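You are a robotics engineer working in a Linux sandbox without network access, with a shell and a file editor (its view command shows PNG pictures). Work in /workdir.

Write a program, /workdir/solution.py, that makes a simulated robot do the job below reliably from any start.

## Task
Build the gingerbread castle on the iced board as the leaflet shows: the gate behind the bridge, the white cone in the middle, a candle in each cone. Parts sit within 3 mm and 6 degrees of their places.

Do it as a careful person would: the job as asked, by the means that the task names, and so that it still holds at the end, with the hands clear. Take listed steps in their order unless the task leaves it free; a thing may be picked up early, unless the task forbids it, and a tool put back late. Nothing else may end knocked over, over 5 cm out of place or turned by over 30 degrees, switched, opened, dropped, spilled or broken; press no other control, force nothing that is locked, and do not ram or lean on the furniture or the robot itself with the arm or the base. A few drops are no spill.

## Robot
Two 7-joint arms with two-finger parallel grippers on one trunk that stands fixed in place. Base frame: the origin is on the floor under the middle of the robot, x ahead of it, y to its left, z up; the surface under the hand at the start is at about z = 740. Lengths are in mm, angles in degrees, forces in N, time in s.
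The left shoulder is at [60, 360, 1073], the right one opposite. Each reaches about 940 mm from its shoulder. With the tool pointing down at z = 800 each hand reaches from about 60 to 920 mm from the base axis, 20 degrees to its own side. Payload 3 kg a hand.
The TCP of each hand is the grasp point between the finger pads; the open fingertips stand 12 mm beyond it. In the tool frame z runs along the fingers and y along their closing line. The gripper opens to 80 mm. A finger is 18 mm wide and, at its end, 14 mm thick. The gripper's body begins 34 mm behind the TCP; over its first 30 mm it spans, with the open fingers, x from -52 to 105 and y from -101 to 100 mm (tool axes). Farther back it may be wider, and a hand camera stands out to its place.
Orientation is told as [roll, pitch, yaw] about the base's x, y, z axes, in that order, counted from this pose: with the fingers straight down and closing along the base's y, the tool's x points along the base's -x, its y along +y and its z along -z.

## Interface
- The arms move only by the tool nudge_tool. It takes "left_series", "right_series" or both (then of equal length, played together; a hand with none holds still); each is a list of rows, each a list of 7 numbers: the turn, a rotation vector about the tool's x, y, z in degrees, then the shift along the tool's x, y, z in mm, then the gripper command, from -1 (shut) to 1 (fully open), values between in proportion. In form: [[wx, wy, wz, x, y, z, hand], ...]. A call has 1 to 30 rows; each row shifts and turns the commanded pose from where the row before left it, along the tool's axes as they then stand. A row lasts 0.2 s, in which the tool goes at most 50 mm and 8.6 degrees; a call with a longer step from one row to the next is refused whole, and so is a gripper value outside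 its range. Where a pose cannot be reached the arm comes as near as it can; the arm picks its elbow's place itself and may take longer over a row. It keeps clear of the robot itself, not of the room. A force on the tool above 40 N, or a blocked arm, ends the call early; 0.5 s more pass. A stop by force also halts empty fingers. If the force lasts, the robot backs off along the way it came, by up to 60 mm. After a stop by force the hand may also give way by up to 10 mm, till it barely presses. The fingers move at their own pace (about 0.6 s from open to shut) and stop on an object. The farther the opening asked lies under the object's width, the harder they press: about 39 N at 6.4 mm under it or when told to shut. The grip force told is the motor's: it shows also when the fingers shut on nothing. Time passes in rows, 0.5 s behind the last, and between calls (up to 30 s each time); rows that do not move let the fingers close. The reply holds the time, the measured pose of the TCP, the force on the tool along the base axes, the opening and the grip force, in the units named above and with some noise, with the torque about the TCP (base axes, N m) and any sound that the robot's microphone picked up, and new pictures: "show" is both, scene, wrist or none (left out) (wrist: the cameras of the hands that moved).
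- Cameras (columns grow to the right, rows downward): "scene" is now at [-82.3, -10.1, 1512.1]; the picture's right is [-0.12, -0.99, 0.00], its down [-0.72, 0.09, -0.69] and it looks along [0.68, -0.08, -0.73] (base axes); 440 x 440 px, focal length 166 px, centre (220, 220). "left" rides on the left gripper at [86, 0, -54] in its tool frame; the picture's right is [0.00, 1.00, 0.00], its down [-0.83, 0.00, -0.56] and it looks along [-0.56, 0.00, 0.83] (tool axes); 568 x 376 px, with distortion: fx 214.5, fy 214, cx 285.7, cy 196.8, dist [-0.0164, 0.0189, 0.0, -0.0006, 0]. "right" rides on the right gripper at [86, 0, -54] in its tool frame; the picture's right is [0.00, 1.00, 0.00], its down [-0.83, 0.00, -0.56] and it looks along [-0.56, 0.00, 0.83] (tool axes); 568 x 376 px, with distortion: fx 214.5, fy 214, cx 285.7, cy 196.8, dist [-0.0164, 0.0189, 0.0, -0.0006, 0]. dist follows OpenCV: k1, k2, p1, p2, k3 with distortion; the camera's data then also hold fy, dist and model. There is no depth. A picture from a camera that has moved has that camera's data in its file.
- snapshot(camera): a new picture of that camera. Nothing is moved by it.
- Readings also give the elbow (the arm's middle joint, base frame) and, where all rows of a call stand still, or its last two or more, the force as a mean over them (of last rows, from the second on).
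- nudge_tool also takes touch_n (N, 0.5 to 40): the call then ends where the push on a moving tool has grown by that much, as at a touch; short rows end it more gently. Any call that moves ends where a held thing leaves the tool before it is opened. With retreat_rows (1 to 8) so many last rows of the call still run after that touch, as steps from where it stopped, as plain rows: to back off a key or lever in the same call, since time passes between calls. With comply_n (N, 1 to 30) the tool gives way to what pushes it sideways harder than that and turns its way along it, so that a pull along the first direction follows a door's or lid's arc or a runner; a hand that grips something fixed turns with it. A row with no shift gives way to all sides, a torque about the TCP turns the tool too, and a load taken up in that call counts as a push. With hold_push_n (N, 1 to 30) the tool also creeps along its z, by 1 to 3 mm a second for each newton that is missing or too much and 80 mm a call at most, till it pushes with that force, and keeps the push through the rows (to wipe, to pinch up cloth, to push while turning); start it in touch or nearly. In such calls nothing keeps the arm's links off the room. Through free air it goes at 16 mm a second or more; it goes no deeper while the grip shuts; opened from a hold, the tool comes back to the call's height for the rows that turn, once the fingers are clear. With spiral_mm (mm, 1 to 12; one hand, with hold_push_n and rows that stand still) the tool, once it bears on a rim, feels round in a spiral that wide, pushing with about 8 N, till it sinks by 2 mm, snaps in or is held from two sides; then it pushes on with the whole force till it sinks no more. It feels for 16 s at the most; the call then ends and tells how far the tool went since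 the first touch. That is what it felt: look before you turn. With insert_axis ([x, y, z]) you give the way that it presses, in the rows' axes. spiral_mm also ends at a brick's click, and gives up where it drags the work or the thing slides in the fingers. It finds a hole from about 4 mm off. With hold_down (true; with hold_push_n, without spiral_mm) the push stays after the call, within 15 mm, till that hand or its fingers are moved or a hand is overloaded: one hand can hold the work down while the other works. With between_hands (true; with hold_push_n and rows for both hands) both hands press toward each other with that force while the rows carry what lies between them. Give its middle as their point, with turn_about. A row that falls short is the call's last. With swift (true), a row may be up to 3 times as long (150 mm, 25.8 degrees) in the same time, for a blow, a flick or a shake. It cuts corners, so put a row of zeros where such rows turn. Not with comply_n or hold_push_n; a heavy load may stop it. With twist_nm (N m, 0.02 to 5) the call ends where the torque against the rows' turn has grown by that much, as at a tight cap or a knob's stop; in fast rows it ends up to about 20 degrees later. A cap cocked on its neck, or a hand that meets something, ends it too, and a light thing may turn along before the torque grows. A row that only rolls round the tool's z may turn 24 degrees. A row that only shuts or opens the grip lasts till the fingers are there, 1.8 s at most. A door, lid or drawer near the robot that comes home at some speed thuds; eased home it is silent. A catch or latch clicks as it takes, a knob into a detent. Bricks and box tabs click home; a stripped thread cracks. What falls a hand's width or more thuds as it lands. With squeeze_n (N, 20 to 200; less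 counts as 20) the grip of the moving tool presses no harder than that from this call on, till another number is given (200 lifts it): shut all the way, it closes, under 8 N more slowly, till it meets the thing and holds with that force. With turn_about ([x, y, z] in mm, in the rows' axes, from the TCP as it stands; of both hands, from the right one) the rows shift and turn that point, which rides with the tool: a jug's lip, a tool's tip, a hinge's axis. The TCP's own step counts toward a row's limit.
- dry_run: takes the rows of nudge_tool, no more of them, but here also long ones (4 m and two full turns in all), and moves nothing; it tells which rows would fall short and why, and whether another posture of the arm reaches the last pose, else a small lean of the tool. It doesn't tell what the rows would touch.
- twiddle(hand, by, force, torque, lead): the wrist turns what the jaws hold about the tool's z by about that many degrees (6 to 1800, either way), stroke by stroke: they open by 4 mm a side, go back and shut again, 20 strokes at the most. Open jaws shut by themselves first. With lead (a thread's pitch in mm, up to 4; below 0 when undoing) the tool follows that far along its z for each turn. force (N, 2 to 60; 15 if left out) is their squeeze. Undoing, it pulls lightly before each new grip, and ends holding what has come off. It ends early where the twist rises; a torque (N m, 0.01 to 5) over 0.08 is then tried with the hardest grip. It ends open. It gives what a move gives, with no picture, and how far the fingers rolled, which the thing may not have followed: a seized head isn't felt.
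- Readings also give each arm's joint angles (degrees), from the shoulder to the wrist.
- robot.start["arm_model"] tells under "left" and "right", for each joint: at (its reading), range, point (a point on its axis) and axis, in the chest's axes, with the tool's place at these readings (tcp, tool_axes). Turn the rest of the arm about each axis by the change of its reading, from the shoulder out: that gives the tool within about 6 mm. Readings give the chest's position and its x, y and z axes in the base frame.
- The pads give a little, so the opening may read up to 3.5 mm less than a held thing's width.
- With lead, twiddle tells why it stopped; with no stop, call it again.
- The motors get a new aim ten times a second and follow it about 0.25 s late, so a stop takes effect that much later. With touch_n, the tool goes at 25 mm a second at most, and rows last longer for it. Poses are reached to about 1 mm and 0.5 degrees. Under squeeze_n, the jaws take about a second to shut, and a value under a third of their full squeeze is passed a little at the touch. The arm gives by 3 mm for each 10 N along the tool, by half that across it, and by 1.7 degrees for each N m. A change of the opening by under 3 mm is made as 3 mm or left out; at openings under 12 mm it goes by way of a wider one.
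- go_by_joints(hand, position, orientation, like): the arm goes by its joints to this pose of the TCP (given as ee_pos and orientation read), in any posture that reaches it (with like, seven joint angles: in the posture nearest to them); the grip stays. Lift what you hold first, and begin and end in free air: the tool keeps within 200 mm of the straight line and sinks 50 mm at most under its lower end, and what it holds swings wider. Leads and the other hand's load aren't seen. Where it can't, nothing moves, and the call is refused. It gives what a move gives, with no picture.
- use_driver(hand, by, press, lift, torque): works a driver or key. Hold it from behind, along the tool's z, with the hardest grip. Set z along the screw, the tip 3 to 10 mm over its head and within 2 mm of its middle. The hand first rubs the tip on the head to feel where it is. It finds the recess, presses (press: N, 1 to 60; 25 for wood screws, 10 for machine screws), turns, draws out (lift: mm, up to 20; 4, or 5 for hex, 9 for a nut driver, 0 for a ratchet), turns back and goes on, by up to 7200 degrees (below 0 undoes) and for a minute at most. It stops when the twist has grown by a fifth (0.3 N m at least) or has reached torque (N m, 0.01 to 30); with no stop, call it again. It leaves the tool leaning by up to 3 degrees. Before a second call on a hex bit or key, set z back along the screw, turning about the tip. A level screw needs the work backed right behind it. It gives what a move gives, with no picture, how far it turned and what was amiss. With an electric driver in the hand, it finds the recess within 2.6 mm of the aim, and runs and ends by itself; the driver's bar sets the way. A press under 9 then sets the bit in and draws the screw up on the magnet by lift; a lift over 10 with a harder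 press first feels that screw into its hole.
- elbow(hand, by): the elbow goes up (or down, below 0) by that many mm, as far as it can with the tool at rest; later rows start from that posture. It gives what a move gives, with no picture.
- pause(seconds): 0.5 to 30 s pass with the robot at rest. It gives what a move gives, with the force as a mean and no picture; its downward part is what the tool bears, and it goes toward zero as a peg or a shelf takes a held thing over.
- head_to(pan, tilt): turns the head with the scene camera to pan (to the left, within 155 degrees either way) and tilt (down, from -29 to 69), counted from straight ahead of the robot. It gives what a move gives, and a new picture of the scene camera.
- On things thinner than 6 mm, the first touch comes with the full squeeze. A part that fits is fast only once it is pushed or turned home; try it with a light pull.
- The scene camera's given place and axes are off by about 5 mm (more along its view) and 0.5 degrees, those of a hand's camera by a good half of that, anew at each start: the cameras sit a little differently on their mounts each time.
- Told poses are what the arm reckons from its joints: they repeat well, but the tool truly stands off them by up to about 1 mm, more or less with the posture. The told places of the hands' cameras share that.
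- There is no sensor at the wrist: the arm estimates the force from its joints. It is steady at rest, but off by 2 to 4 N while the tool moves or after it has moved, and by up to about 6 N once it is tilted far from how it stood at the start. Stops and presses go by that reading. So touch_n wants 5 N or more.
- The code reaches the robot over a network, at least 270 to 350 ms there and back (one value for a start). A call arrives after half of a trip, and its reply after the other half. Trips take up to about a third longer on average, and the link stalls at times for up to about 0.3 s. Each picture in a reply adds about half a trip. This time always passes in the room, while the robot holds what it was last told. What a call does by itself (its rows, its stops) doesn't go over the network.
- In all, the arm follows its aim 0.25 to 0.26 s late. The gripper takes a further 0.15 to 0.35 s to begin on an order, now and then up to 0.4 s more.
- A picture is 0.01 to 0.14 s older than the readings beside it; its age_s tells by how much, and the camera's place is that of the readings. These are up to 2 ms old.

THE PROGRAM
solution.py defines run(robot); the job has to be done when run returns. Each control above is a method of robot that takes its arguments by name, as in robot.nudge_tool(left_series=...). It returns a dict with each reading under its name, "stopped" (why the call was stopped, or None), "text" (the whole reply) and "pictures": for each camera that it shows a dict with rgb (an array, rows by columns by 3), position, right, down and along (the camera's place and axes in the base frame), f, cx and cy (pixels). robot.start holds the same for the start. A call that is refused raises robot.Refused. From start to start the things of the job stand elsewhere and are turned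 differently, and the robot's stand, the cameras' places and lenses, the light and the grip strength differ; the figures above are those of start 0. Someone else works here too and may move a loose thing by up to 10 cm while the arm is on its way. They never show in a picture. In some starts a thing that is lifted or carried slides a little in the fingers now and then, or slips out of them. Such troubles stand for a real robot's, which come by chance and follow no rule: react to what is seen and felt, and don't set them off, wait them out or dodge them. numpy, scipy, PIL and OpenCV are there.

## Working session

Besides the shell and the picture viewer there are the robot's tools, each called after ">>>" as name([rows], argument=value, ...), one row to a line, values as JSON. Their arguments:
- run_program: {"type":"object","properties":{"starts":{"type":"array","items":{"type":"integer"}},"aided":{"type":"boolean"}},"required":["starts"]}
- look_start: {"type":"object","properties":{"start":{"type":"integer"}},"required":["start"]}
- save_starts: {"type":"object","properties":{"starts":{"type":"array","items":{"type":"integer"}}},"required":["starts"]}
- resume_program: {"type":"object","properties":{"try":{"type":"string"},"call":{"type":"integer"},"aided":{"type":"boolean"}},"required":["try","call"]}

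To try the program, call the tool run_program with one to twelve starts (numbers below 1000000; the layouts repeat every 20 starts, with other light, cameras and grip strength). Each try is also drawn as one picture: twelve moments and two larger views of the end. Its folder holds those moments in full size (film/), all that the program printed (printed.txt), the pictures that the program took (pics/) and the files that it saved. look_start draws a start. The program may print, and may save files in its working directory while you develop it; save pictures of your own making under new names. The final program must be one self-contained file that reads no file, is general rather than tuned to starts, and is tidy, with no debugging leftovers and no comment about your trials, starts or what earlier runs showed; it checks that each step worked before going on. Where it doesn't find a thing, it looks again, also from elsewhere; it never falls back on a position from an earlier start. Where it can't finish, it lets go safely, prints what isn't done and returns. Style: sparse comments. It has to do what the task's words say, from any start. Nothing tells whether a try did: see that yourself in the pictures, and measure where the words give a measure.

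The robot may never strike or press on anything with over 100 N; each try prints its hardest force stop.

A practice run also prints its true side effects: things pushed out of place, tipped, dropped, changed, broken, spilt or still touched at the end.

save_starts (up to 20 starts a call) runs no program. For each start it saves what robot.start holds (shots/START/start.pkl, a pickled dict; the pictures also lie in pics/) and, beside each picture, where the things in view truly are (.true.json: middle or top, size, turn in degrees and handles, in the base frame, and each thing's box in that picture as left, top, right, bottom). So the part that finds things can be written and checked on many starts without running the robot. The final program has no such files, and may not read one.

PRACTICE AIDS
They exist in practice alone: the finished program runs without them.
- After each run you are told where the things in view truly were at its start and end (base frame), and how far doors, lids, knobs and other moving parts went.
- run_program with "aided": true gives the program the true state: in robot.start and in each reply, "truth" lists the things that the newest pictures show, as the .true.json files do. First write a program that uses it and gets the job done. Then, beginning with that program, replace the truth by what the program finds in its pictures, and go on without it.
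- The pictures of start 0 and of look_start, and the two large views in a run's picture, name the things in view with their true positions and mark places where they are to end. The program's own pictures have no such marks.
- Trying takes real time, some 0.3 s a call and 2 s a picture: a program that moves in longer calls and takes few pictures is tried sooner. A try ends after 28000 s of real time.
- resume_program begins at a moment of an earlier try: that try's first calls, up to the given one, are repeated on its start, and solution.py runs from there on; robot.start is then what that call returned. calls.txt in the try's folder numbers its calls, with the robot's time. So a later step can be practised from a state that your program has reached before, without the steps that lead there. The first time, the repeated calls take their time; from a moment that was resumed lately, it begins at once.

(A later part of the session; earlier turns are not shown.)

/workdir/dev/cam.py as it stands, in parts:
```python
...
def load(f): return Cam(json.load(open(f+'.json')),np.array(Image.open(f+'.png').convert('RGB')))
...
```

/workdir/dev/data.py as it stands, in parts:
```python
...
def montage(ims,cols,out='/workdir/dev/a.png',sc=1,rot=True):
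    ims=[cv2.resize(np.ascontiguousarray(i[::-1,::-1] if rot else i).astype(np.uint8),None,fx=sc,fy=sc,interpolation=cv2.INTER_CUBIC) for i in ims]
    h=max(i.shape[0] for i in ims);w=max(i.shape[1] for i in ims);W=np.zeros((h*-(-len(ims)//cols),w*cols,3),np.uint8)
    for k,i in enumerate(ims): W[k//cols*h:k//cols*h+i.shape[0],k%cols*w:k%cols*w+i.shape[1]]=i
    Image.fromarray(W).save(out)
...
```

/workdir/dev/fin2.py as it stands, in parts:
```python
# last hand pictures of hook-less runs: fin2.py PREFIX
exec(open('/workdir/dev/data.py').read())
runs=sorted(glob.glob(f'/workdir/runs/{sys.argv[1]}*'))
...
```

```bash
cd /workdir; cat > dev/m39.py <<'E'
import numpy as np
D={
208:"595 -15 -96|K 617 -18 808 -96|T 685 37 798 174|T 562 51 798 -97|T 672 -86 798 84|T 549 -72 798 -6|G 555 -11 791 -96|W 610 -79 791 174|W 624 44 791 173|W 678 -25 791 -96|P 562 52 862|C 617 -17 921|P 686 37 862|C 672 -86 901|P 549 -73 862|C 562 52 901",
209:"603 -8 -93|K 624 -9 808 -93|T 690 50 798 177|T 566 57 798 -93|T 683 -74 798 87|T 559 -67 798 -3|G 562 -6 791 -93|W 687 -12 791 -93|W 628 54 791 177|W 620 -70 791 177|P 566 57 862|C 689 50 901|P 689 50 862|C 560 -68 901|P 559 -68 862|P 684 -74 862",
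210:"626 -12 -90|K 649 -12 808 -180|T 710 51 798 -180|T 586 50 798 -90|T 587 -74 798 1|T 710 -73 798 90|G 585 -11 791 -90|W 648 -74 791 -180|W 710 -12 791 -90|W 647 50 791 -180|P 586 -74 862|C 586 50 901|P 710 -74 862|C 648 -12 921|P 586 50 862|C 711 51 901",
211:"602 -86 -101|K 624 -91 808 -101|T 550 -139 798 -11|T 672 -163 798 79|T 574 -18 798 -101|T 696 -41 798 169|G 562 -79 791 -101|W 634 -29 791 169|W 611 -151 791 169|W 684 -101 791 -101|P 574 -17 862|C 624 -90 921|P 696 -42 862|C 696 -42 901|P 551 -139 862|C 551 -138 901",
212:"589 13 -83|K 612 15 808 -83|T 665 85 798 -173|T 541 69 798 -82|T 558 -54 798 7|T 681 -39 798 97|G 550 8 791 -83|W 603 77 791 -173|W 619 -46 791 -173|W 673 24 791 -82|P 558 -54 862|C 559 -55 901|P 680 -38 862|C 664 85 901|P 542 69 862|C 681 -38 901",
213:"624 -34 -96|K 645 -35 808 -95|T 713 20 798 174|T 590 32 798 -96|T 701 -104 798 85|T 578 -91 798 -5|G 584 -30 791 -96|W 639 -98 791 174|W 708 -43 791 -95|W 651 26 791 174|P 590 32 862|C 702 -104 901|P 713 20 862|C 646 -35 921|P 578 -91 862|P 701 -104 862",
214:"713 -189 -83|K 734 -186 808 -83|T 666 -132 798 -83|T 788 -117 798 -174|T 681 -255 798 8|T 804 -239 798 97|G 673 -193 791 -83|W 797 -178 791 -83|W 742 -247 791 -173|W 726 -125 791 -173|P 666 -132 862|C 680 -255 901|P 804 -239 862|C 789 -116 901|P 680 -255 862|C 665 -131 901",
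215:"639 -81 -101|K 661 -85 808 -101|T 710 -157 798 80|T 611 -12 798 -101|T 589 -135 798 -10|T 733 -35 798 169|G 600 -73 791 -100|W 722 -96 791 -101|W 672 -24 791 169|W 650 -145 791 169|P 610 -11 862|P 732 -35 862|C 611 -11 901|P 588 -134 862|C 711 -157 901|P 711 -157 862",
216:"500 10 -85|K 522 12 808 -85|T 579 79 798 -175|T 455 69 798 -85|T 466 -56 798 5|T 589 -44 798 94|G 460 6 791 -85|W 516 75 791 -175|W 528 -50 791 -175|W 585 17 791 -85|P 579 80 862|C 579 79 901|P 590 -45 862|C 466 -55 901|P 455 70 862|C 590 -45 901",
217:"709 -93 -83|K 730 -90 808 -83|T 661 -37 798 -82|T 784 -21 798 -174|T 677 -160 798 7|T 801 -143 798 97|G 669 -98 791 -82|W 721 -28 791 -172|W 792 -82 791 -82|W 738 -152 791 -173|P 677 -160 862|C 677 -160 901|P 800 -143 862|C 661 -36 901|P 661 -36 862|C 799 -143 901",
218:"629 -83 -79|K 651 -78 808 -79|T 700 -6 798 -169|T 579 -29 798 -79|T 601 -151 798 10|T 724 -129 798 100|G 591 -90 791 -79|W 640 -18 791 -169|W 663 -140 791 -170|W 712 -67 791 -80|P 602 -150 862|C 578 -28 901|P 724 -129 862|C 722 -129 901|P 578 -29 862|C 701 -5 901",
219:"613 76 -103|K 634 71 808 167|T 709 117 798 167|T 561 25 798 -13|T 588 145 798 -103|T 681 -3 798 77|G 574 84 791 -102|W 621 10 791 -13|W 650 131 791 -13|W 696 58 791 -103|P 681 -3 862|C 709 118 901|P 710 118 862|C 681 -2 901|P 589 145 862|C 589 146 901"}
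cor=[(22+a,b) for a in(-62,62) for b in(-62,62)]
S=dict(K=[(22,0,808)],T=[(*c,798) for c in cor],G=[(-40,0,791)],W=[(84,0,791),(22,62,791),(22,-62,791)],P=[(*c,862) for c in cor],C=[(*c,901) for c in cor]+[(22,0,921)])
for s,t in D.items():
    b,*ps=t.split('|');bx,by,yaw=map(float,b.split());a=np.radians(yaw+90);R=np.array([[np.cos(a),np.sin(a)],[-np.sin(a),np.cos(a)]])
    e=[];r=[]
    for p in ps:
        k,*v=p.split();v=list(map(float,v));q=np.r_[R@(v[0]-bx,v[1]-by),v[2]]
        e.append(min(np.linalg.norm(q-x) for x in np.array(S[k])))
        if len(v)>3:r.append(abs((v[3]-yaw+45)%90-45))
    print(s,'worst %.1f mm %.0f deg'%(max(e),max(r)))
E
python3 dev/m39.py
for s in 211 212 213 219; do echo $s; awk '{print $4}' runs/039_start$s/calls.txt | sort | uniq -c | tr '\n' ' '; echo; done; cat dev/data.py | head -40
```

```text
208 worst 1.3 mm 1 deg
209 worst 2.0 mm 0 deg
210 worst 1.4 mm 1 deg
211 worst 1.5 mm 0 deg
212 worst 2.7 mm 1 deg
213 worst 1.6 mm 1 deg
214 worst 1.5 mm 1 deg
215 worst 2.2 mm 1 deg
216 worst 1.7 mm 1 deg
217 worst 2.4 mm 1 deg
218 worst 1.8 mm 1 deg
219 worst 1.7 mm 1 deg
211
     21 dry_run      24 go_by_joints     494 nudge_tool 
212
     21 dry_run      17 go_by_joints     477 nudge_tool 
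213
     21 dry_run      27 go_by_joints     470 nudge_tool 
219
     20 dry_run      34 go_by_joints     494 nudge_tool 
import sys,glob,pickle,re,numpy as np
for f in sorted(glob.glob('/workdir/src/[0-9]*.py')): exec(compile(open(f).read(),f,'exec'))
from PIL import Image
NOM=np.eye(4);NOM[:3,:3]=np.array([[0,1,0],[-.8272,0,-.562],[-.562,0,.8272]]).T;NOM[:3,3]=[86,0,-54]
KIND={'big gingerbread tower':'keep','grooved gingerbread tower':'tower','gingerbread gate panel':'gate','gingerbread window panel':'wall','chocolate bridge':'bridge','pink wafer cone':'pink cone','white wafer cone':'white cone','birthday candle':'candle','iced cake board':'board'}
def toolof(r,h):
    a=r[h+'_orientation'];return frame(r[h+'_ee_pos'],a[2],a[1],a[0])@TOOL_DOWN
def truthof(L):
    T={}
    for l in L:
        for t in l[2].get('truth',[]): T[(t['name'],tuple(t['centre']))]=t
    out=[]
    for t in T.values():
        k=KIND[t['name']];P=frame([*t['centre'][:2],t['foot_top_z'][0]],t['yaw'])
        if k=='board': P=at_height(P,758)@frame([0,22,0])
        out.append((k,P))
    return out
def shape(k): return BOARD if k=='board' else SHAPES[k]
PAL={'green':(0,120,0),'icing':(0,110,0),'blue':(0,80,255),'crust':(255,60,0),'wafer':(220,200,0),'pink':(255,0,200),'cocoa':(0,200,200),'white':(90,90,90),'window':(0,0,255)}
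def classpic(v): return np.clip(sum(v.maps[k][...,None]*np.array(c) for k,c in PAL.items()),0,255).astype(np.uint8)
def montage(ims,cols,out='/workdir/dev/a.png',sc=1,rot=True):
    ims=[cv2.resize(np.ascontiguousarray(i[::-1,::-1] if rot else i).astype(np.uint8),None,fx=sc,fy=sc,interpolation=cv2.INTER_CUBIC) for i in ims]
    h=max(i.shape[0] for i in ims);w=max(i.shape[1] for i in ims);W=np.zeros((h*-(-len(ims)//cols),w*cols,3),np.uint8)
    for k,i in enumerate(ims): W[k//cols*h:k//cols*h+i.shape[0],k%cols*w:k%cols*w+i.shape[1]]=i
    Image.fromarray(W).save(out)
def loadrun(d): return pickle.load(open(f'/workdir/runs/{d}/log.pkl','rb'))
def viewof(l,mount=NOM,bal=NEUTRAL):
    n,c,r,last=l;tool=toolof(last,c);return View(r['pictures'][c],tool@mount,bal,tool,last[c+'_opening'])
def greenbal(vs):
    x=np.vstack([v.rgb[v.maps['icing']>.9] for v in vs]);return np.median(chroma(x),axis=1)-GREEN,np.median(x.mean(1))
np.set_printoptions(precision=2,suppress=True,linewidth=200)
def draw(v,items,S=3):
    im=cv2.resize(v.rgb.astype(np.uint8),None,fx=S,fy=S,interpolation=cv2.INTER_CUBIC)
    for i,(sh,P) in enumerate(items):
        p,n,c,s=outline(v,sh,P,v.hand+[o for j,o in enumerate(items) if j!=i]);px=v.project(p);g,cl=find_edges(v,px,n,c,2)
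        for q,gg,cc in zip(px,g,cl): cv2.circle(im,tuple(((q+.5)*S-.5).round().astype(int)),1,(0,255,255) if cc>.3 and abs(gg)<.7 else (255,255,0) if cc>.3 else (255,0,255),-1)
    return im
def calibrate(L,h,T,sel=('cal',)):
    vs=[viewof(l) for l in L if l[1]==h and l[0] in sel];bal=greenbal(vs)
    for v in vs:v.set_balance(bal)
```

View /workdir/runs/039_start219/film.png

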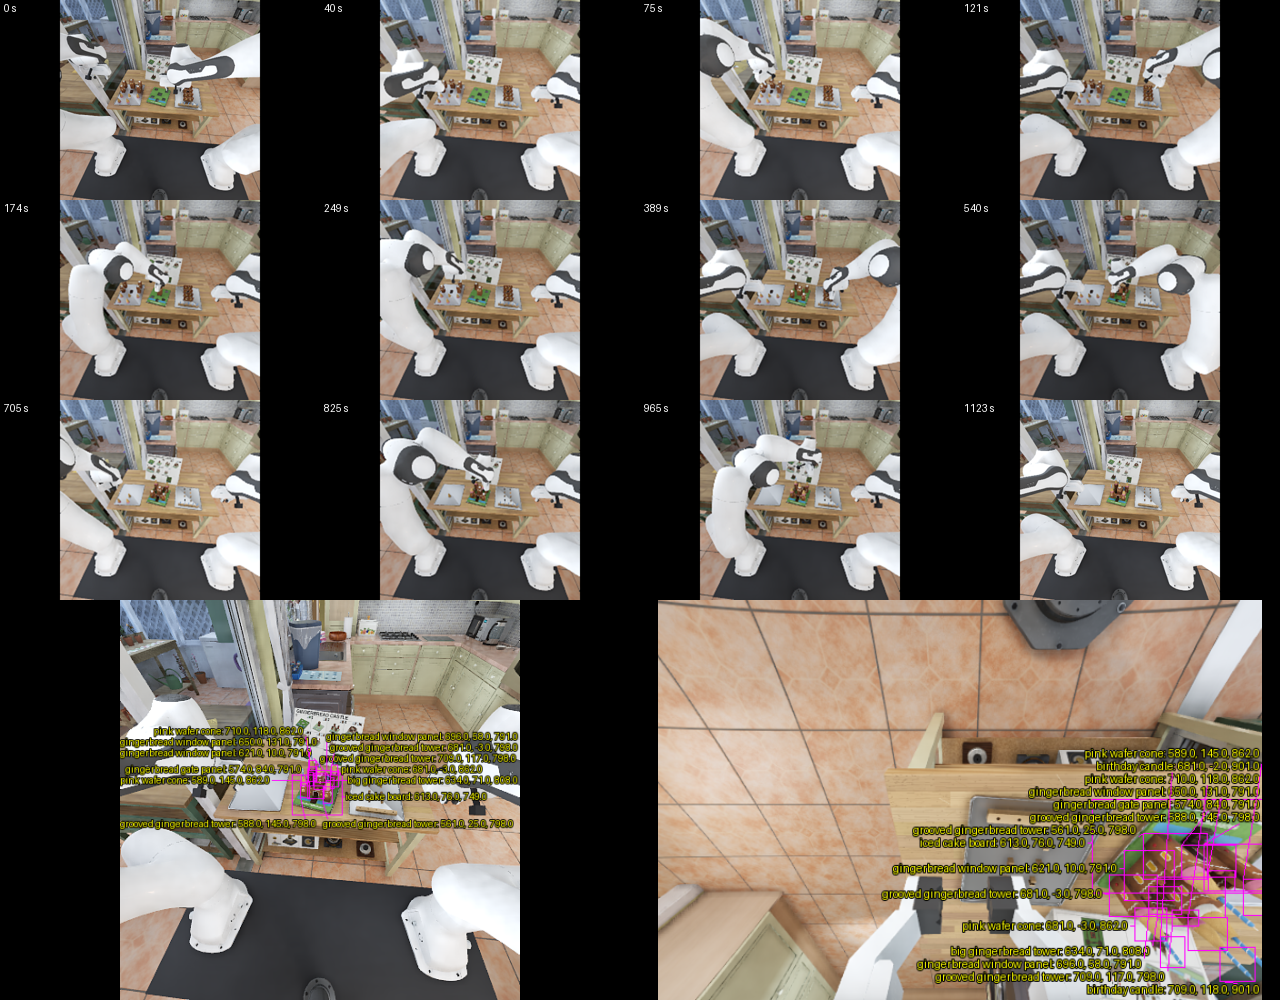

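```bash
cd /workdir; cat > dev/sheet.py <<'E'
exec(open('/workdir/dev/data.py').read())
run,a,b,out=sys.argv[1],int(sys.argv[2]),int(sys.argv[3]),sys.argv[4]
fs=sorted(glob.glob(f'/workdir/runs/{run}/pics/*.png'));print(len(fs))
ims=[]
for i,f in list(enumerate(fs))[a:b]:
    im=np.array(Image.open(f).convert('RGB'))[::-1,::-1][10:290,134:434]
    im=np.ascontiguousarray(im);cv2.putText(im,f'{i} '+f.split('/')[-1][:-4],(4,16),0,.5,(255,255,0),2);ims.append(im)
montage(ims,5,out=out,rot=False)
E
python3 dev/sheet.py 039_start211 -20 999 dev/a1.png; python3 - <<'E'
import glob,json
for s in (219,):
    fs=sorted(glob.glob(f'/workdir/runs/039_start{s}/pics/*.json'))
    for i,f in enumerate(fs[:60]):
        j=json.load(open(f));print(i,f.split('/')[-1],[round(x) for x in j['position']])
E
```

```text
148
0 000_left.json [386, 511, 1121]
1 000_right.json [322, -53, 1106]
2 000_scene.json [-85, 7, 1508]
3 004_right.json [471, 131, 945]
4 006_right.json [469, -38, 925]
5 010_right.json [634, -76, 946]
6 013_right.json [422, -282, 999]
7 016_right.json [592, -308, 1041]
8 019_right.json [534, -154, 1025]
9 026_left.json [486, -6, 944]
10 030_left.json [452, 158, 923]
11 034_left.json [605, 228, 944]
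12 037_left.json [418, 382, 999]
13 039_left.json [574, 450, 1040]
14 044_left.json [559, 287, 1023]
15 048_left.json [439, 166, 999]
16 053_left.json [609, 147, 1039]
17 056_left.json [513, 14, 1022]
18 061_right.json [423, -281, 999]
19 064_right.json [593, -308, 1040]
20 066_right.json [535, -154, 1024]
21 073_left.json [418, 380, 998]
22 075_left.json [574, 451, 1039]
23 078_left.json [559, 286, 1022]
24 082_left.json [647, 396, 942]
25 085_left.json [647, 395, 881]
26 092_left.json [652, 157, 1011]
27 095_left.json [653, 156, 908]
28 102_left.json [652, 156, 950]
29 106_left.json [500, 139, 1032]
30 108_left.json [636, 182, 1055]
31 111_left.json [546, 4, 1054]
32 116_left.json [644, 486, 923]
33 119_left.json [644, 485, 861]
34 126_left.json [727, 203, 1019]
35 129_left.json [727, 203, 887]
36 136_left.json [727, 203, 930]
37 143_left.json [570, 302, 922]
38 145_left.json [570, 303, 861]
39 151_left.json [597, 18, 1020]
40 154_left.json [596, 17, 887]
41 161_left.json [596, 17, 930]
42 166_left.json [564, 484, 923]
43 169_left.json [563, 484, 861]
44 175_left.json [608, 232, 1020]
45 179_left.json [608, 231, 887]
46 185_left.json [607, 232, 929]
47 191_left.json [734, 394, 922]
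48 193_left.json [735, 396, 861]
49 198_left.json [476, 44, 1019]
50 202_left.json [475, 45, 887]
51 208_left.json [475, 45, 930]
52 212_left.json [498, 141, 1030]
53 214_left.json [637, 181, 1054]
54 216_left.json [547, 6, 1054]
55 222_right.json [568, -315, 897]
56 224_right.json [568, -315, 845]
57 229_right.json [675, -28, 1002]
58 232_right.json [676, -28, 958]
59 239_right.json [677, -29, 910]
```

View /workdir/dev/a1.png

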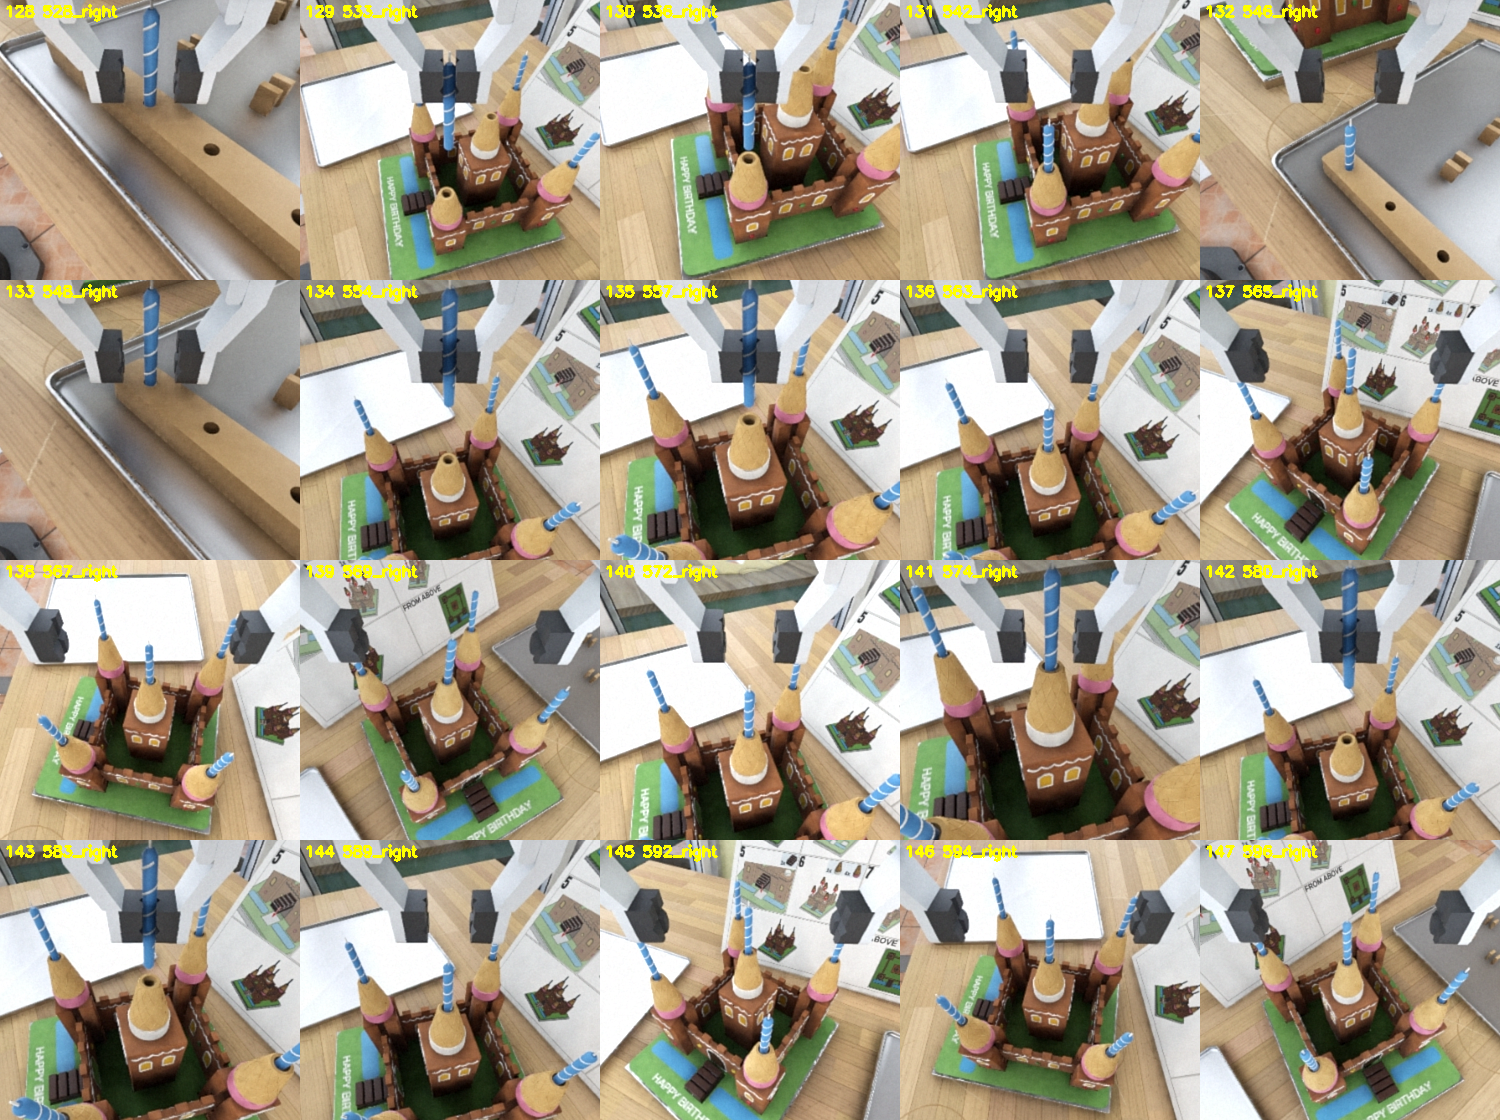

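```bash
cd /workdir; python3 - <<'E'
exec(open('/workdir/dev/data.py').read())
fs=sorted(glob.glob('/workdir/runs/039_start219/pics/*.png'))
montage([np.array(Image.open(fs[i]).convert('RGB'))[40:340,90:480] for i in (12,13,14,21,22,23)],3,out='dev/a1.png',sc=1.25)
import json
for s in (212,213,219):
    fs=sorted(glob.glob(f'/workdir/runs/039_start{s}/pics/*.json'))
    print(s,' '.join(f"{i}:{f.split('/')[-1][4]}{[round(x) for x in json.load(open(f))['position']]}".replace(' ','') for i,f in enumerate(fs) if 44<i<(90 if s<219 else 125)))
E
```

```text
212 45:l[625,125,1054] 46:l[518,-44,1054] 47:r[515,-349,897] 48:r[513,-350,845] 49:r[684,-62,1003] 50:r[683,-63,957] 51:r[684,-62,910] 52:r[572,-351,897] 53:r[572,-351,846] 54:r[533,-57,1003] 55:r[533,-56,959] 56:r[533,-57,911] 57:r[687,-355,897] 58:r[687,-355,845] 59:r[516,67,1004] 60:r[517,68,959] 61:r[517,66,912] 62:r[629,-354,897] 63:r[631,-353,845] 64:r[440,-299,1000] 65:r[607,-334,1041] 66:r[558,-176,1024] 67:r[629,-353,896] 68:r[630,-353,845] 69:r[559,-78,1004] 70:r[560,-78,959] 71:r[559,-78,910] 72:l[483,95,1032] 73:l[626,124,1055] 74:l[520,-45,1055] 75:l[493,322,843] 76:l[493,322,782] 77:l[423,-10,940] 78:l[423,-8,809] 79:l[423,-8,820] 80:l[482,94,1031] 81:l[625,125,1054] 82:l[519,-45,1053] 83:l[476,308,878] 84:l[477,307,817] 85:l[671,46,976] 86:l[671,45,929] 87:l[670,46,969] 88:l[368,363,879] 89:l[367,362,815]
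213 45:r[557,29,1056] 46:r[618,-448,897] 47:r[619,-448,846] 48:r[698,-128,1003] 49:r[698,-128,959] 50:r[699,-129,911] 51:r[561,-447,896] 52:r[561,-446,846] 53:r[568,34,1005] 54:r[566,34,959] 55:r[566,34,911] 56:r[734,-449,896] 57:r[735,-449,844] 58:r[540,-363,1000] 59:r[700,-424,1041] 60:r[677,-261,1023] 61:r[733,-450,897] 62:r[734,-450,846] 63:r[553,-90,1004] 64:r[554,-88,960] 65:r[554,-89,911] 66:r[677,-449,897] 67:r[676,-448,846] 68:r[574,-114,1004] 69:r[575,-116,959] 70:r[576,-116,911] 71:r[514,-110,1034] 72:r[654,-146,1056] 73:r[556,28,1057] 74:l[555,254,843] 75:l[556,255,782] 76:l[454,-16,940] 77:l[455,-17,808] 78:l[456,-16,821] 79:r[513,-110,1033] 80:r[654,-148,1056] 81:r[558,28,1056] 82:r[553,79,881] 83:r[553,79,817] 84:r[684,-62,975] 85:r[682,-62,930] 86:r[682,-63,969] 87:r[432,211,880] 88:r[431,212,817] 89:r[671,-185,996]
219 45:l[608,231,887] 46:l[607,232,929] 47:l[734,394,922] 48:l[735,396,861] 49:l[476,44,1019] 50:l[475,45,887] 51:l[475,45,930] 52:l[498,141,1030] 53:l[637,181,1054] 54:l[547,6,1054] 55:r[568,-315,897] 56:r[568,-315,845] 57:r[675,-28,1002] 58:r[676,-28,958] 59:r[677,-29,910] 60:r[627,-319,897] 61:r[625,-319,845] 62:r[732,110,1004] 63:r[733,110,958] 64:r[733,110,911] 65:r[743,-327,897] 66:r[741,-328,846] 67:r[705,-11,1004] 68:r[706,-10,959] 69:r[706,-11,911] 70:r[684,-324,896] 71:r[684,-323,846] 72:r[555,0,1003] 73:r[556,1,960] 74:r[556,-1,910] 75:l[500,138,1033] 76:l[639,182,1055] 77:l[549,3,1054] 78:l[554,393,842] 79:l[554,393,782] 80:l[449,114,939] 81:l[449,116,808] 82:l[448,115,819] 83:l[498,139,1031] 84:l[637,183,1053] 85:l[548,3,1054] 86:l[536,378,878] 87:l[536,378,816] 88:l[664,192,974] 89:l[662,191,930] 90:l[663,191,972] 91:l[616,558,878] 92:l[617,558,816] 93:l[656,80,994] 94:l[656,80,929] 95:l[656,81,972] 96:l[439,420,878] 97:l[440,420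,816] 98:l[563,230,995] 99:l[562,229,930] 100:l[562,229,972] 101:l[383,175,998] 102:l[552,148,1039] 103:l[451,17,1023] 104:r[364,-287,1000] 105:r[534,-308,1041] 106:r[473,-156,1024] 107:l[357,380,998] 108:l[514,451,1040] 109:l[500,286,1023] 110:l[420,412,879] 111:l[420,413,815] 112:l[533,109,994] 113:l[535,109,928] 114:l[533,109,969] 115:l[516,455,879] 116:l[515,454,815] 117:l[609,156,994] 118:l[608,154,949] 119:l[610,155,992] 120:l[498,141,1031] 121:l[637,183,1055] 122:l[547,3,1054] 123:l[513,-57,886] 124:l[513,-57,830]
```

View /workdir/dev/a1.png

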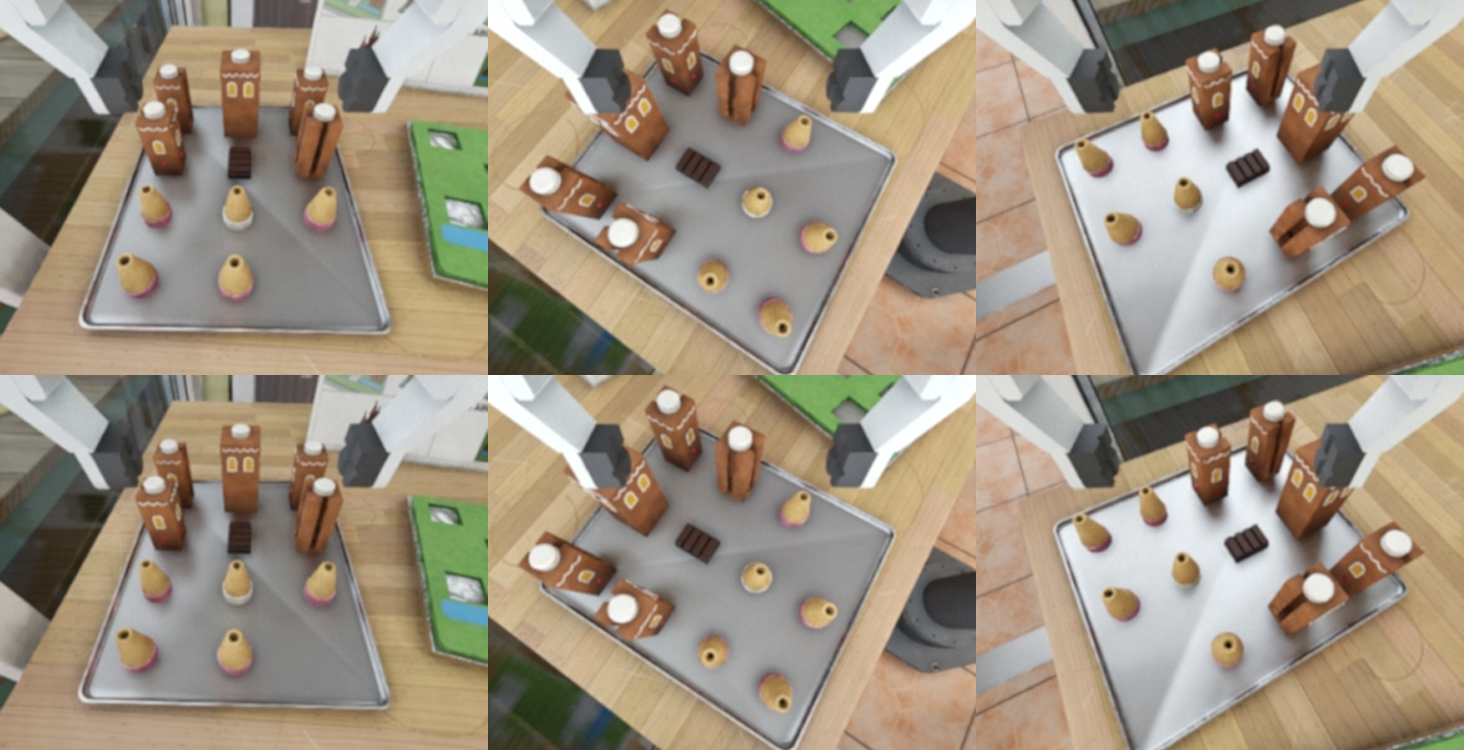

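```bash
cd /workdir; cat src/30_view.py src/45_find.py; sed -n 40,80p dev/data.py; cat runs/039_start219/pics/037_left.json
```

```text
# ---------------------------------------------------------------- pictures

GREEN = np.array([-0.29, -0.51])
NEUTRAL = (np.zeros(2), 135.0)


def chroma(rgb):
    level = np.log(rgb + 10)
    return level[..., 0] - level[..., 1], level[..., 2] - level[..., 1]


def ramp(x, none, full):
    return np.clip((x - none) / (full - none), 0, 1)


def colours(rgb, balance):
    """How far each pixel has each of the colours, from 0 to 1."""
    cast, level = balance
    red, blue = chroma(rgb)
    red, blue, light = red - cast[0], blue - cast[1], rgb.mean(-1) / level
    tint = np.hypot(red, blue)
    green = ramp(red, -0.06, -0.18) * ramp(blue, -0.1, -0.3)
    return {
        "green": green,
        "icing": green * ramp(light, 0.35, 0.6),
        "blue": ramp(blue - red, 0.15, 0.4) * ramp(red, 0.05, -0.1),
        "crust": ramp(red, 0.25, 0.36) * ramp(blue, -0.1, -0.22) * ramp(light, 1.35, 1.1),
        "wafer": ramp(blue, -0.12, -0.42) * ramp(red, -0.05, 0.08) * ramp(red, 0.42, 0.32),
        "pink": ramp(red + blue, 0.25, 0.45) * ramp(blue, -0.05, 0.05),
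        "cocoa": ramp(light, 0.75, 0.55) * ramp(red, 0.06, 0.15) * ramp(blue, -0.22, -0.13) * ramp(blue, 0.14, 0.06),
        "dark": ramp(light, 0.8, 0.5) * ramp(red, -0.12, 0.04),
        "white": ramp(tint, 0.2, 0.1) * ramp(light, 0.7, 1.0),
        "window": ramp(blue, -0.55, -0.7) * ramp(red, 0.0, 0.1),
        "pad": ramp(light, 0.95, 0.6) * ramp(tint, 0.3, 0.2),
    }


def lookup(image, pixels):
    """Interpolated values of an image at pixels; zero outside it."""
    flat = pixels.reshape(-1, 2).astype(np.float32)
    rows = np.zeros((-(-max(len(flat), 1) // 512) * 512, 2), np.float32)
    rows[:len(flat)] = flat
    values = cv2.remap(image, rows.reshape(-1, 512, 2), None, cv2.INTER_LINEAR)
    return values.reshape(len(rows), -1)[:len(flat)].reshape(pixels.shape[:-1] + image.shape[2:])


class View:
    """A picture, the pose of its camera and the hand that shows in it."""

    def __init__(self, picture, pose, balance=NEUTRAL, tool=None, opening=None):
        self.rgb = np.asarray(picture["rgb"], np.float32)
        self.light = (self.rgb / 255) ** 2.2
        self.size = np.array(self.rgb.shape[1::-1])
        self.focal = np.array([picture["f"], picture.get("fy", picture["f"])])
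        self.centre = np.array([picture["cx"], picture["cy"]]) - 0.5
        self.dist = np.asarray(picture.get("dist", np.zeros(5)), float)
        self.pose, self.tool, self.opening = pose, tool, opening
        self.hand = [] if tool is None else [(hand_shape(round(opening), False), tool)]
        self.set_balance(balance)

    def set_balance(self, balance):
        self.balance = balance
        self.maps = {k: np.float32(m) for k, m in colours(cv2.GaussianBlur(self.rgb, (0, 0), 0.6), balance).items()}

    def filled(self, colour):
        """How far each pixel looks like the inside of a body with that outline colour."""
        own = np.maximum(self.maps["cocoa" if colour == "dark" else colour], self.maps["window"] * (colour == "crust"))
        return ramp(own, 0.55, 0.8) if colour == "wafer" else ramp(own, 0.15, 0.5)

    @property
    def eye(self):
        return self.pose[:3, 3]

    def project(self, points):
        """Pixels of world points; those out of the lens's field land far outside the picture."""
        P = (points - self.eye) @ self.pose[:3, :3]
        depth = np.maximum(P[..., 2], 1e-3)
        x, y = np.clip(P[..., 0] / depth, -2, 2), np.clip(P[..., 1] / depth, -2, 2)
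        k1, k2, p1, p2, k3 = self.dist
        r = x * x + y * y
        gain = 1 + r * (k1 + r * (k2 + r * k3))
        u = x * gain + 2 * p1 * x * y + p2 * (r + 2 * x * x)
        v = y * gain + 2 * p2 * x * y + p1 * (r + 2 * y * y)
        return np.stack([u, v], -1) * self.focal + self.centre

    def inside(self, pixels, margin=0):
        return ((pixels >= margin) & (pixels <= self.size - 1 - margin)).all(-1)

    def blind(self, others):
        """The pixels that the hand and these shapes cover."""
        mask = np.zeros(self.rgb.shape[:2], np.uint8)
        for shape, pose in [*self.hand, *others]:
            for solid in shape.solids:
                points = apply(pose, solid.edges[:, 0])
                points = points[(points - self.eye) @ self.pose[:3, 2] > 5]
                if len(points):
                    cv2.fillConvexPoly(mask, cv2.convexHull(np.int32(self.project(points).round())), 1)
        return cv2.dilate(mask, np.ones((3, 3), np.uint8))

    def warmth(self, others):
        """Two maps: how far each pixel that is not covered has the table's warm colour, and which those are."""
        open_ = 1 - self.blind(others)
        red, blue = np.moveaxis(self.rgb[..., ::2] * np.exp(-self.balance[0]), -1, 0)
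        return np.float32(np.dstack([ramp(red - blue, 15, 50) * open_, open_]))

    def sees(self, points, others=(), margin=2):
        seen = self.inside(self.project(points), margin)
        for shape, pose in others:
            seen[seen] = ~shape.hides(pose, self.eye, points[seen], 1.0)
        return seen


def told_pose(picture):
    pose = np.eye(4)
    pose[:3, :3] = Rotation.from_matrix(np.c_[picture["right"], picture["down"], picture["along"]]).as_matrix()
    pose[:3, 3] = picture["position"]
    return pose


# ---------------------------------------------------------------- finding things

class Thing:
    def __init__(self, kind, pose):
        self.kind, self.pose, self.place = kind, pose, None

    @property
    def shape(self):
        return SHAPES[self.kind]

    @property
    def body(self):
        return self.shape, self.pose

    @property
    def middle(self):
        return apply(self.pose, self.shape.middle)

    @property
    def top(self):
        return apply(self.pose, self.shape.corners)[:, 2].max()

    @property
    def foot(self):
        return apply(self.pose, self.shape.corners)[:, 2].min()

    @property
    def lying(self):
        return tilt(self.pose) > LYING

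    @property
    def level(self):
        """An upright frame on the thing; if it lies, in its middle and with x along it."""
        return frame(self.middle, heading(self.pose[:3, 2])) if self.lying else self.pose


def end_for_end(kind, pose):
    return pose @ frame(UP * SHAPES[kind].solids[0].corners[:, 2].max(), roll=180)


def grid(centre, half, step):
    ticks = np.arange(-half, half + 1e-6, step)
    x, y = np.meshgrid(centre[0] + ticks, centre[1] + ticks, indexing="ij")
    return np.stack([x, y, np.zeros_like(x)], -1)


def correlate(image, kernel):
    return cv2.filter2D(np.float32(image), -1, np.float32(kernel), borderType=cv2.BORDER_CONSTANT)


def spot_board(view, centre, half, others=()):
    """The board's rough pose and how well (up to 1) the icing's colours agree with it."""
    points, step = grid(centre, half, 4) + UP * ICING, 4
    pixels = view.project(points)
    seen = view.inside(pixels) * (1 - lookup(np.float32(view.blind(others)), pixels))
    green, blue = (seen * (2 * lookup(view.maps[c], pixels) - 1) for c in ("green", "blue"))
    best = (None, -1)
    for yaw in range(0, 360, 4):
        local = apply(frame(BOARD_MIDDLE, -yaw), grid((0, 0), 168, step))

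        def within(patches, more=0):
            return np.any([(abs(local - at)[..., :2] - more < (w / 2, d / 2)).all(-1) for w, d, at in patches], 0)
        moat, plate = within(MOATS), [(200, 236, BOARD_MIDDLE)]
        icing = within(plate) & ~within(POCKETS) & ~moat
        bare = within(plate, 12) & ~icing
        score = 0.4 * correlate(green, icing / icing.sum() - bare / bare.sum())
        score += 0.2 * correlate(blue, moat / moat.sum())
        at = np.unravel_index(score.argmax(), score.shape)
        if score[at] > best[1]:
            best = frame(points[at], yaw) @ frame(-BOARD_MIDDLE), score[at]
    return best


def spot_tray(views, centre, others):
    """The pose of the grey tray nearest to centre, and how well (up to 1) it stands out from the warm table."""
    points = grid(centre, 270, 3) + UP * (TABLE + 7)
    warmth, seen = np.sum([lookup(v.warmth(others), v.project(points)) for v in views], 0).transpose(2, 0, 1)
    warmth = (2 * warmth - seen) / (seen + 0.1)
    best = (None, -1)
    for yaw in np.arange(-90, 90, 1.5):
        out = (abs(apply(frame(yaw=-yaw), grid((0, 0), 228, 3))[..., :2]) - TRAY_SIZE / 2).max(-1)
        band = np.sign(out) * (abs(out) < 12)
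        score = correlate(warmth, band / abs(band).sum())
        at = np.unravel_index(score.argmax(), score.shape)
        if score[at] > best[1]:
            best = frame((*points[at][:2], TABLE), yaw), score[at]
    return best


def find_border(views, origin, yaws, ahead, across):
    """The frame on the middle of a straight stretch, 420 long, where the table's warm colour ends.

    It is sought ahead of origin in the directions yaws; where none shows, it is taken to be as near as can be.
    """
    mesh = np.stack(np.broadcast_arrays(np.arange(*ahead, 3.0)[:, None], np.arange(*across, 10.0), 0), -1)
    maps = [v.warmth([]) for v in views]
    best = frame((*origin[:2], TABLE), np.mean(yaws)) @ frame(mesh[0].mean(0)), 0.12
    for yaw in yaws:
        axes = frame((*origin[:2], TABLE), yaw)
        warmth, seen = np.moveaxis([lookup(m, v.project(apply(axes, mesh))) for m, v in zip(maps, views)], -1, 0)
        seen = (seen[:, :-4] > 0.9) & (seen[:, 4:] > 0.9)
        drop, count = (ndimage.uniform_filter1d(1.0 * a.sum(0), 42, mode="constant")
                       for a in ((warmth[:, :-4] - warmth[:, 4:]) * seen, seen))
        clear = drop / (count + 0.7)
        i, j = np.unravel_index(clear.argmax(), clear.shape)
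        if clear[i, j] > best[1]:
            best = axes @ frame(mesh[i + 2, j]), clear[i, j]
    return best[0]


class Room:
    """What the hands keep off: the door along the table's left edge, its handle, and the leaflet."""
    WRIST = np.c_[circle(70, 12), np.full(12, -200)]
    OUTLINE = np.vstack([hand_shape(80).edges[::4, 0], hand_shape(80).corners, WRIST])

    def __init__(self, views, centre):
        self.edge = find_border(views, centre, [90], (460, 800), (-420, 0))[1, 3]
        self.handle = centre[0] - 60
        self.leaflet = inverse(find_border(views, centre, range(-16, 17, 2), (140, 420), (-330, 330)))

    def home(self, side):
        return np.array([335, min(370 * side, self.edge - 150), 1050])

    def from_leaflet(self, points):
        x, y, z = apply(self.leaflet, points).T
        return np.maximum(0.58 * z - x, abs(y) - 235).min()

    def gap(self, tool):
        points = apply(tool, self.OUTLINE)
        door = self.edge + np.where(points[:, 0] < self.handle, -18, 30) - points[:, 1]
        return min(door.min(), self.from_leaflet(points))


def shading(views, pose, normal, spots, beside, others):
    """How much brighter a face is at spots than beside them, weighted by how well it shows."""
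    total = 0.0
    spots, beside = apply(pose, spots), apply(pose, beside)
    for view in views:
        ray = view.eye - spots.mean(0)
        size = ray @ pose[:3, :3] @ normal * view.focal[0] / (ray @ ray)
        seen = view.sees(spots, [*view.hand, *others]) & view.sees(beside, [*view.hand, *others])
        if size > 0.1 and seen.any():
            a, b = (lookup(view.rgb, view.project(p[seen])).mean() + 5 for p in (spots, beside))
            total += size * seen.mean() * (a - b) / (a + b)
    return total


def presence(views, shape, pose, others):
    """The share of a shape's area in the views that has its colour, and that area in pixels."""
    solid, total, area = shape.solids[0], 0.0, 0.0
    points = apply(pose, solid.inner)
    for view in views:
        seen = view.sees(points, others, 8)
        for hand, tool in view.hand:
            seen[seen] = ~hand.hides(tool, view.eye, points[seen], 3.0)
        scale = view.focal[0] / np.linalg.norm(points.mean(0) - view.eye)
        size = solid.radius * solid.girth * scale ** 2 / len(points)
        total += size * lookup(view.filled(solid.colour), view.project(points[seen])).sum()
        area += size * seen.sum()
    return total / (area + 1e-6), area


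def face_points(xs, y, zs):
    return np.array([(x, y, z) for x in xs for z in zs], float)


def striping(view, pose, others):
    """How much nearer to a candle's top than to its foot its white spiral comes; the foot is plain."""
    heights = np.arange(0, 56.1, 0.5)
    facing = heading(apply(inverse(pose), view.eye))
    lines = np.array([apply(pose @ frame(yaw=facing + yaw), face_points((2.9,), 0, heights)) for yaw in (-25, 0, 25)])
    red = np.log(lookup(view.rgb, view.project(lines))[..., 0] + 10).mean(0)
    seen = ndimage.minimum_filter1d(view.sees(lines[1], [*view.hand, *others]), 9)
    stripes = ndimage.white_tophat(red, 13, mode="nearest") * (seen & seen[::-1])
    return (stripes - stripes[::-1]) @ (ramp(heights, 39, 47) * ramp(heights, 55, 52))


def identify(views, kind, pose, others):
    """What the marks on a thing say: its kind, its pose with the grooves to +x and +y, and if that is sure."""
    if kind == "tower":
        spots, beside = face_points((-2, 2), 18, range(44, 59, 2)), face_points((-12, 12), 18, range(44, 59, 2))
        faces = [pose @ frame(yaw=yaw) for yaw in range(0, 360, 90)]
        bright = np.array([shading(views, face, (0, 1, 0), spots, beside, others) for face in faces])
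        bright = bright[2:] - bright[:2]
        if bright[0] < 0:
            pose = pose @ frame(yaw=180)
        if bright[0] * bright[1] > 0:
            pose = pose @ frame(yaw=90)
        return kind, pose, abs(bright).min() > 0.03
    if kind in ("wall", "gate"):
        arch, windows = face_points((-4, 4), 3, range(20, 37, 2)), face_points((-21, 21), 3, range(24, 41, 2))
        bright = sum(shading(views, pose @ frame(yaw=yaw), (0, 1, 0), spots, windows * (1.65, 1, 1), others)
                     for spots in (arch, windows) for yaw in (0, 180))
        return "wall" if bright > 0 else "gate", pose, abs(bright) > 0.03
    if "cone" in kind:
        band, pink = apply(pose, np.c_[circle(16.2), np.full(28, 6)]), []
        for view in views:
            seen = view.sees(band, [*view.hand, *others])
            seen &= ((view.eye - band) * unit(band - band.mean(0))).sum(1) > 0.3 * np.linalg.norm(view.eye - band[0])
            pink += list(lookup(view.maps["pink"], view.project(band[seen])))
        return "pink cone" if np.sum(pink) > 0.2 * len(pink) else "white cone", pose, len(pink) > 4
    if kind == "candle" and tilt(pose) > LYING:
        lead = sum(striping(view, pose, others) for view in views)
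        return kind, pose if lead >= 0 else end_for_end(kind, pose), abs(lead) > 1
    return kind, pose, True


class Search:
    """Looks for shapes in the space that all views show in the shape's colour, over the board and beside it."""
    STEP = 2.0

    def __init__(self, views, centre, board):
        self.views, self.board, self.ground = views, board, grid(centre, 220, self.STEP)
        x, y, _ = abs(apply(inverse(board), self.ground) - BOARD_MIDDLE).transpose(2, 0, 1)
        self.ground[..., 2] = np.where((x < 100) & (y < 118), ICING, TRAY)
        self.pixels = {}

    def evidence(self, colour, others):
        maps = []
        for view in self.views:
            own = cv2.erode(cv2.dilate(view.filled(colour), np.ones((7, 7), np.uint8)), np.ones((5, 5), np.uint8))
            if colour == "crust":
                trim = np.max([view.maps[c] for c in ("white", "dark", "wafer")], 0)
                trim *= cv2.morphologyEx(own, cv2.MORPH_CLOSE, np.ones((29, 29), np.uint8))
                own = np.maximum(own, cv2.dilate(trim, np.ones((3, 3), np.uint8)))
            open_ = 1 - np.float32(view.blind(others + [(WATER, self.board)] * (colour == "blue")))
            maps.append(np.dstack([(1 - own) * open_, open_]))

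        @functools.lru_cache(None)
        def level(z):
            if z not in self.pixels:
                self.pixels[z] = [np.float32(view.project(self.ground + UP * z)) for view in self.views]
            values = np.array([lookup(m, p) for m, p in zip(maps, self.pixels[z])])
            against, count = values[..., 0], values[..., 1].sum(0)
            return (1 - against.max(0) - against.sum(0) / (count + 1e-3)) * np.minimum(count, 2) / 2
        return level

    def candidates(self, solids, rests, others):
        """Poses of a group of solids, best first; rests are its possible poses over the origin."""
        levels = [self.evidence(solid.colour, others) for solid in solids]
        middle = solids[0].middle
        radius = max(np.linalg.norm(solid.corners - middle, axis=1).max() for solid in solids)
        around = grid((0, 0), 2 * np.ceil(radius / 2) + 8, self.STEP)
        rests = [shifted(rest, -apply(rest, middle) * (1, 1, 0)) for rest in rests]
        scores = []
        for rest in rests:
            slices = []
            for solid, level in zip(solids, levels):
                heights = apply(rest, solid.corners)[:, 2]
                for z in np.unique(np.round(np.linspace(heights.min(), heights.max(), 9)[1::2] / 2) * 2):
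                    distance = solid.distance(apply(inverse(rest), around + UP * z))
                    core, halo = distance < -0.5, (distance > 2.5) & (distance < 7)
                    if core.any():
                        slices.append(correlate(level(z), core / core.sum() - 0.5 * halo / halo.sum()))
            scores.append(np.mean(slices, 0))
        best, which = np.max(scores, 0), np.argmax(scores, 0)
        peaks = np.argwhere((best == ndimage.maximum_filter(best, 9)) & (best > 0.3))
        for at in sorted(map(tuple, peaks), key=lambda at: -best[at])[:12]:
            yield shifted(rests[which[at]], self.ground[at])
    for v in vs:v.set_balance(bal)
    B=[P for k,P in T if k=='board'][0]
    f=Fit(vs,[(BOARD,B)],(20,20,.3,.05,.05,5),[],reaches=(10,10,6,4,2.5,2,2),lens_sigma=(4,4,6,.7,.7,.7))
    return f,bal,vs,B
def sub(f,a,b):
    f='/workdir/src/'+f if '/' not in f else f
    s=open(f).read();assert s.count(a)==1,(f,a,s.count(a));open(f,'w').write(s.replace(a,b))
def loadv(run,n):
    d=pickle.load(open(glob.glob(f'/workdir/runs/{run}*/v/{n:03d}.pkl')[0],'rb'))
    return View(d['pic'],d['tool']@d['mount'],d['bal'],d['tool'],d['opening']),d
def itemsof(d): return [(SHAPES[k],P) for k,P,_,_ in d['things']]+[(BOARD,d['board'])]
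class _R:
    class Refused(Exception): pass
def mkbuilder(start):
    r=_R();r.start=pickle.load(open(f'/workdir/shots/{start%20}/start.pkl','rb'));b=Builder(r);b.find_board();return b
def builder(run,n):
    v,d=loadv(run,n);b=mkbuilder(int(glob.glob(f'/workdir/runs/{run}*')[0].split('start')[-1]));b.board=d['board'];b.trays=d.get('trays',[]);b.sockets=d.get('sockets',[])
    for k,P,pl,_ in d['things']:
        t=Thing(k,P);b.things.append(t)
        if pl is not None: t.place=b.places[pl];t.place.thing=t
    return b

def on_level(self, pixels, z):
    """Where the rays of these pixels meet the height z."""
    flat = (np.asarray(pixels, float) - self.centre) / self.focal
    flat = cv2.undistortPoints(flat[:, None], np.eye(3), self.dist)[:, 0]
    ray = np.c_[flat, np.ones(len(flat))] @ self.pose[:3, :3].T
    return self.eye + ray * ((z - self.eye[2]) / np.minimum(ray[:, 2], -1e-3))[:, None]

View.on_level=on_level
{"position": [418.1, 381.6, 998.8], "right": [-0.0514, 0.9986, -0.0017], "down": [0.7714, 0.0408, 0.6351], "along": [0.6343, 0.0313, -0.7724], "f": 214.5, "cx": 285.7, "cy": 196.8, "fy": 214.0, "dist": [-0.0164, 0.0189, 0.0, -0.0006, 0], "model": "radial", "age_s": 0.031}
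```

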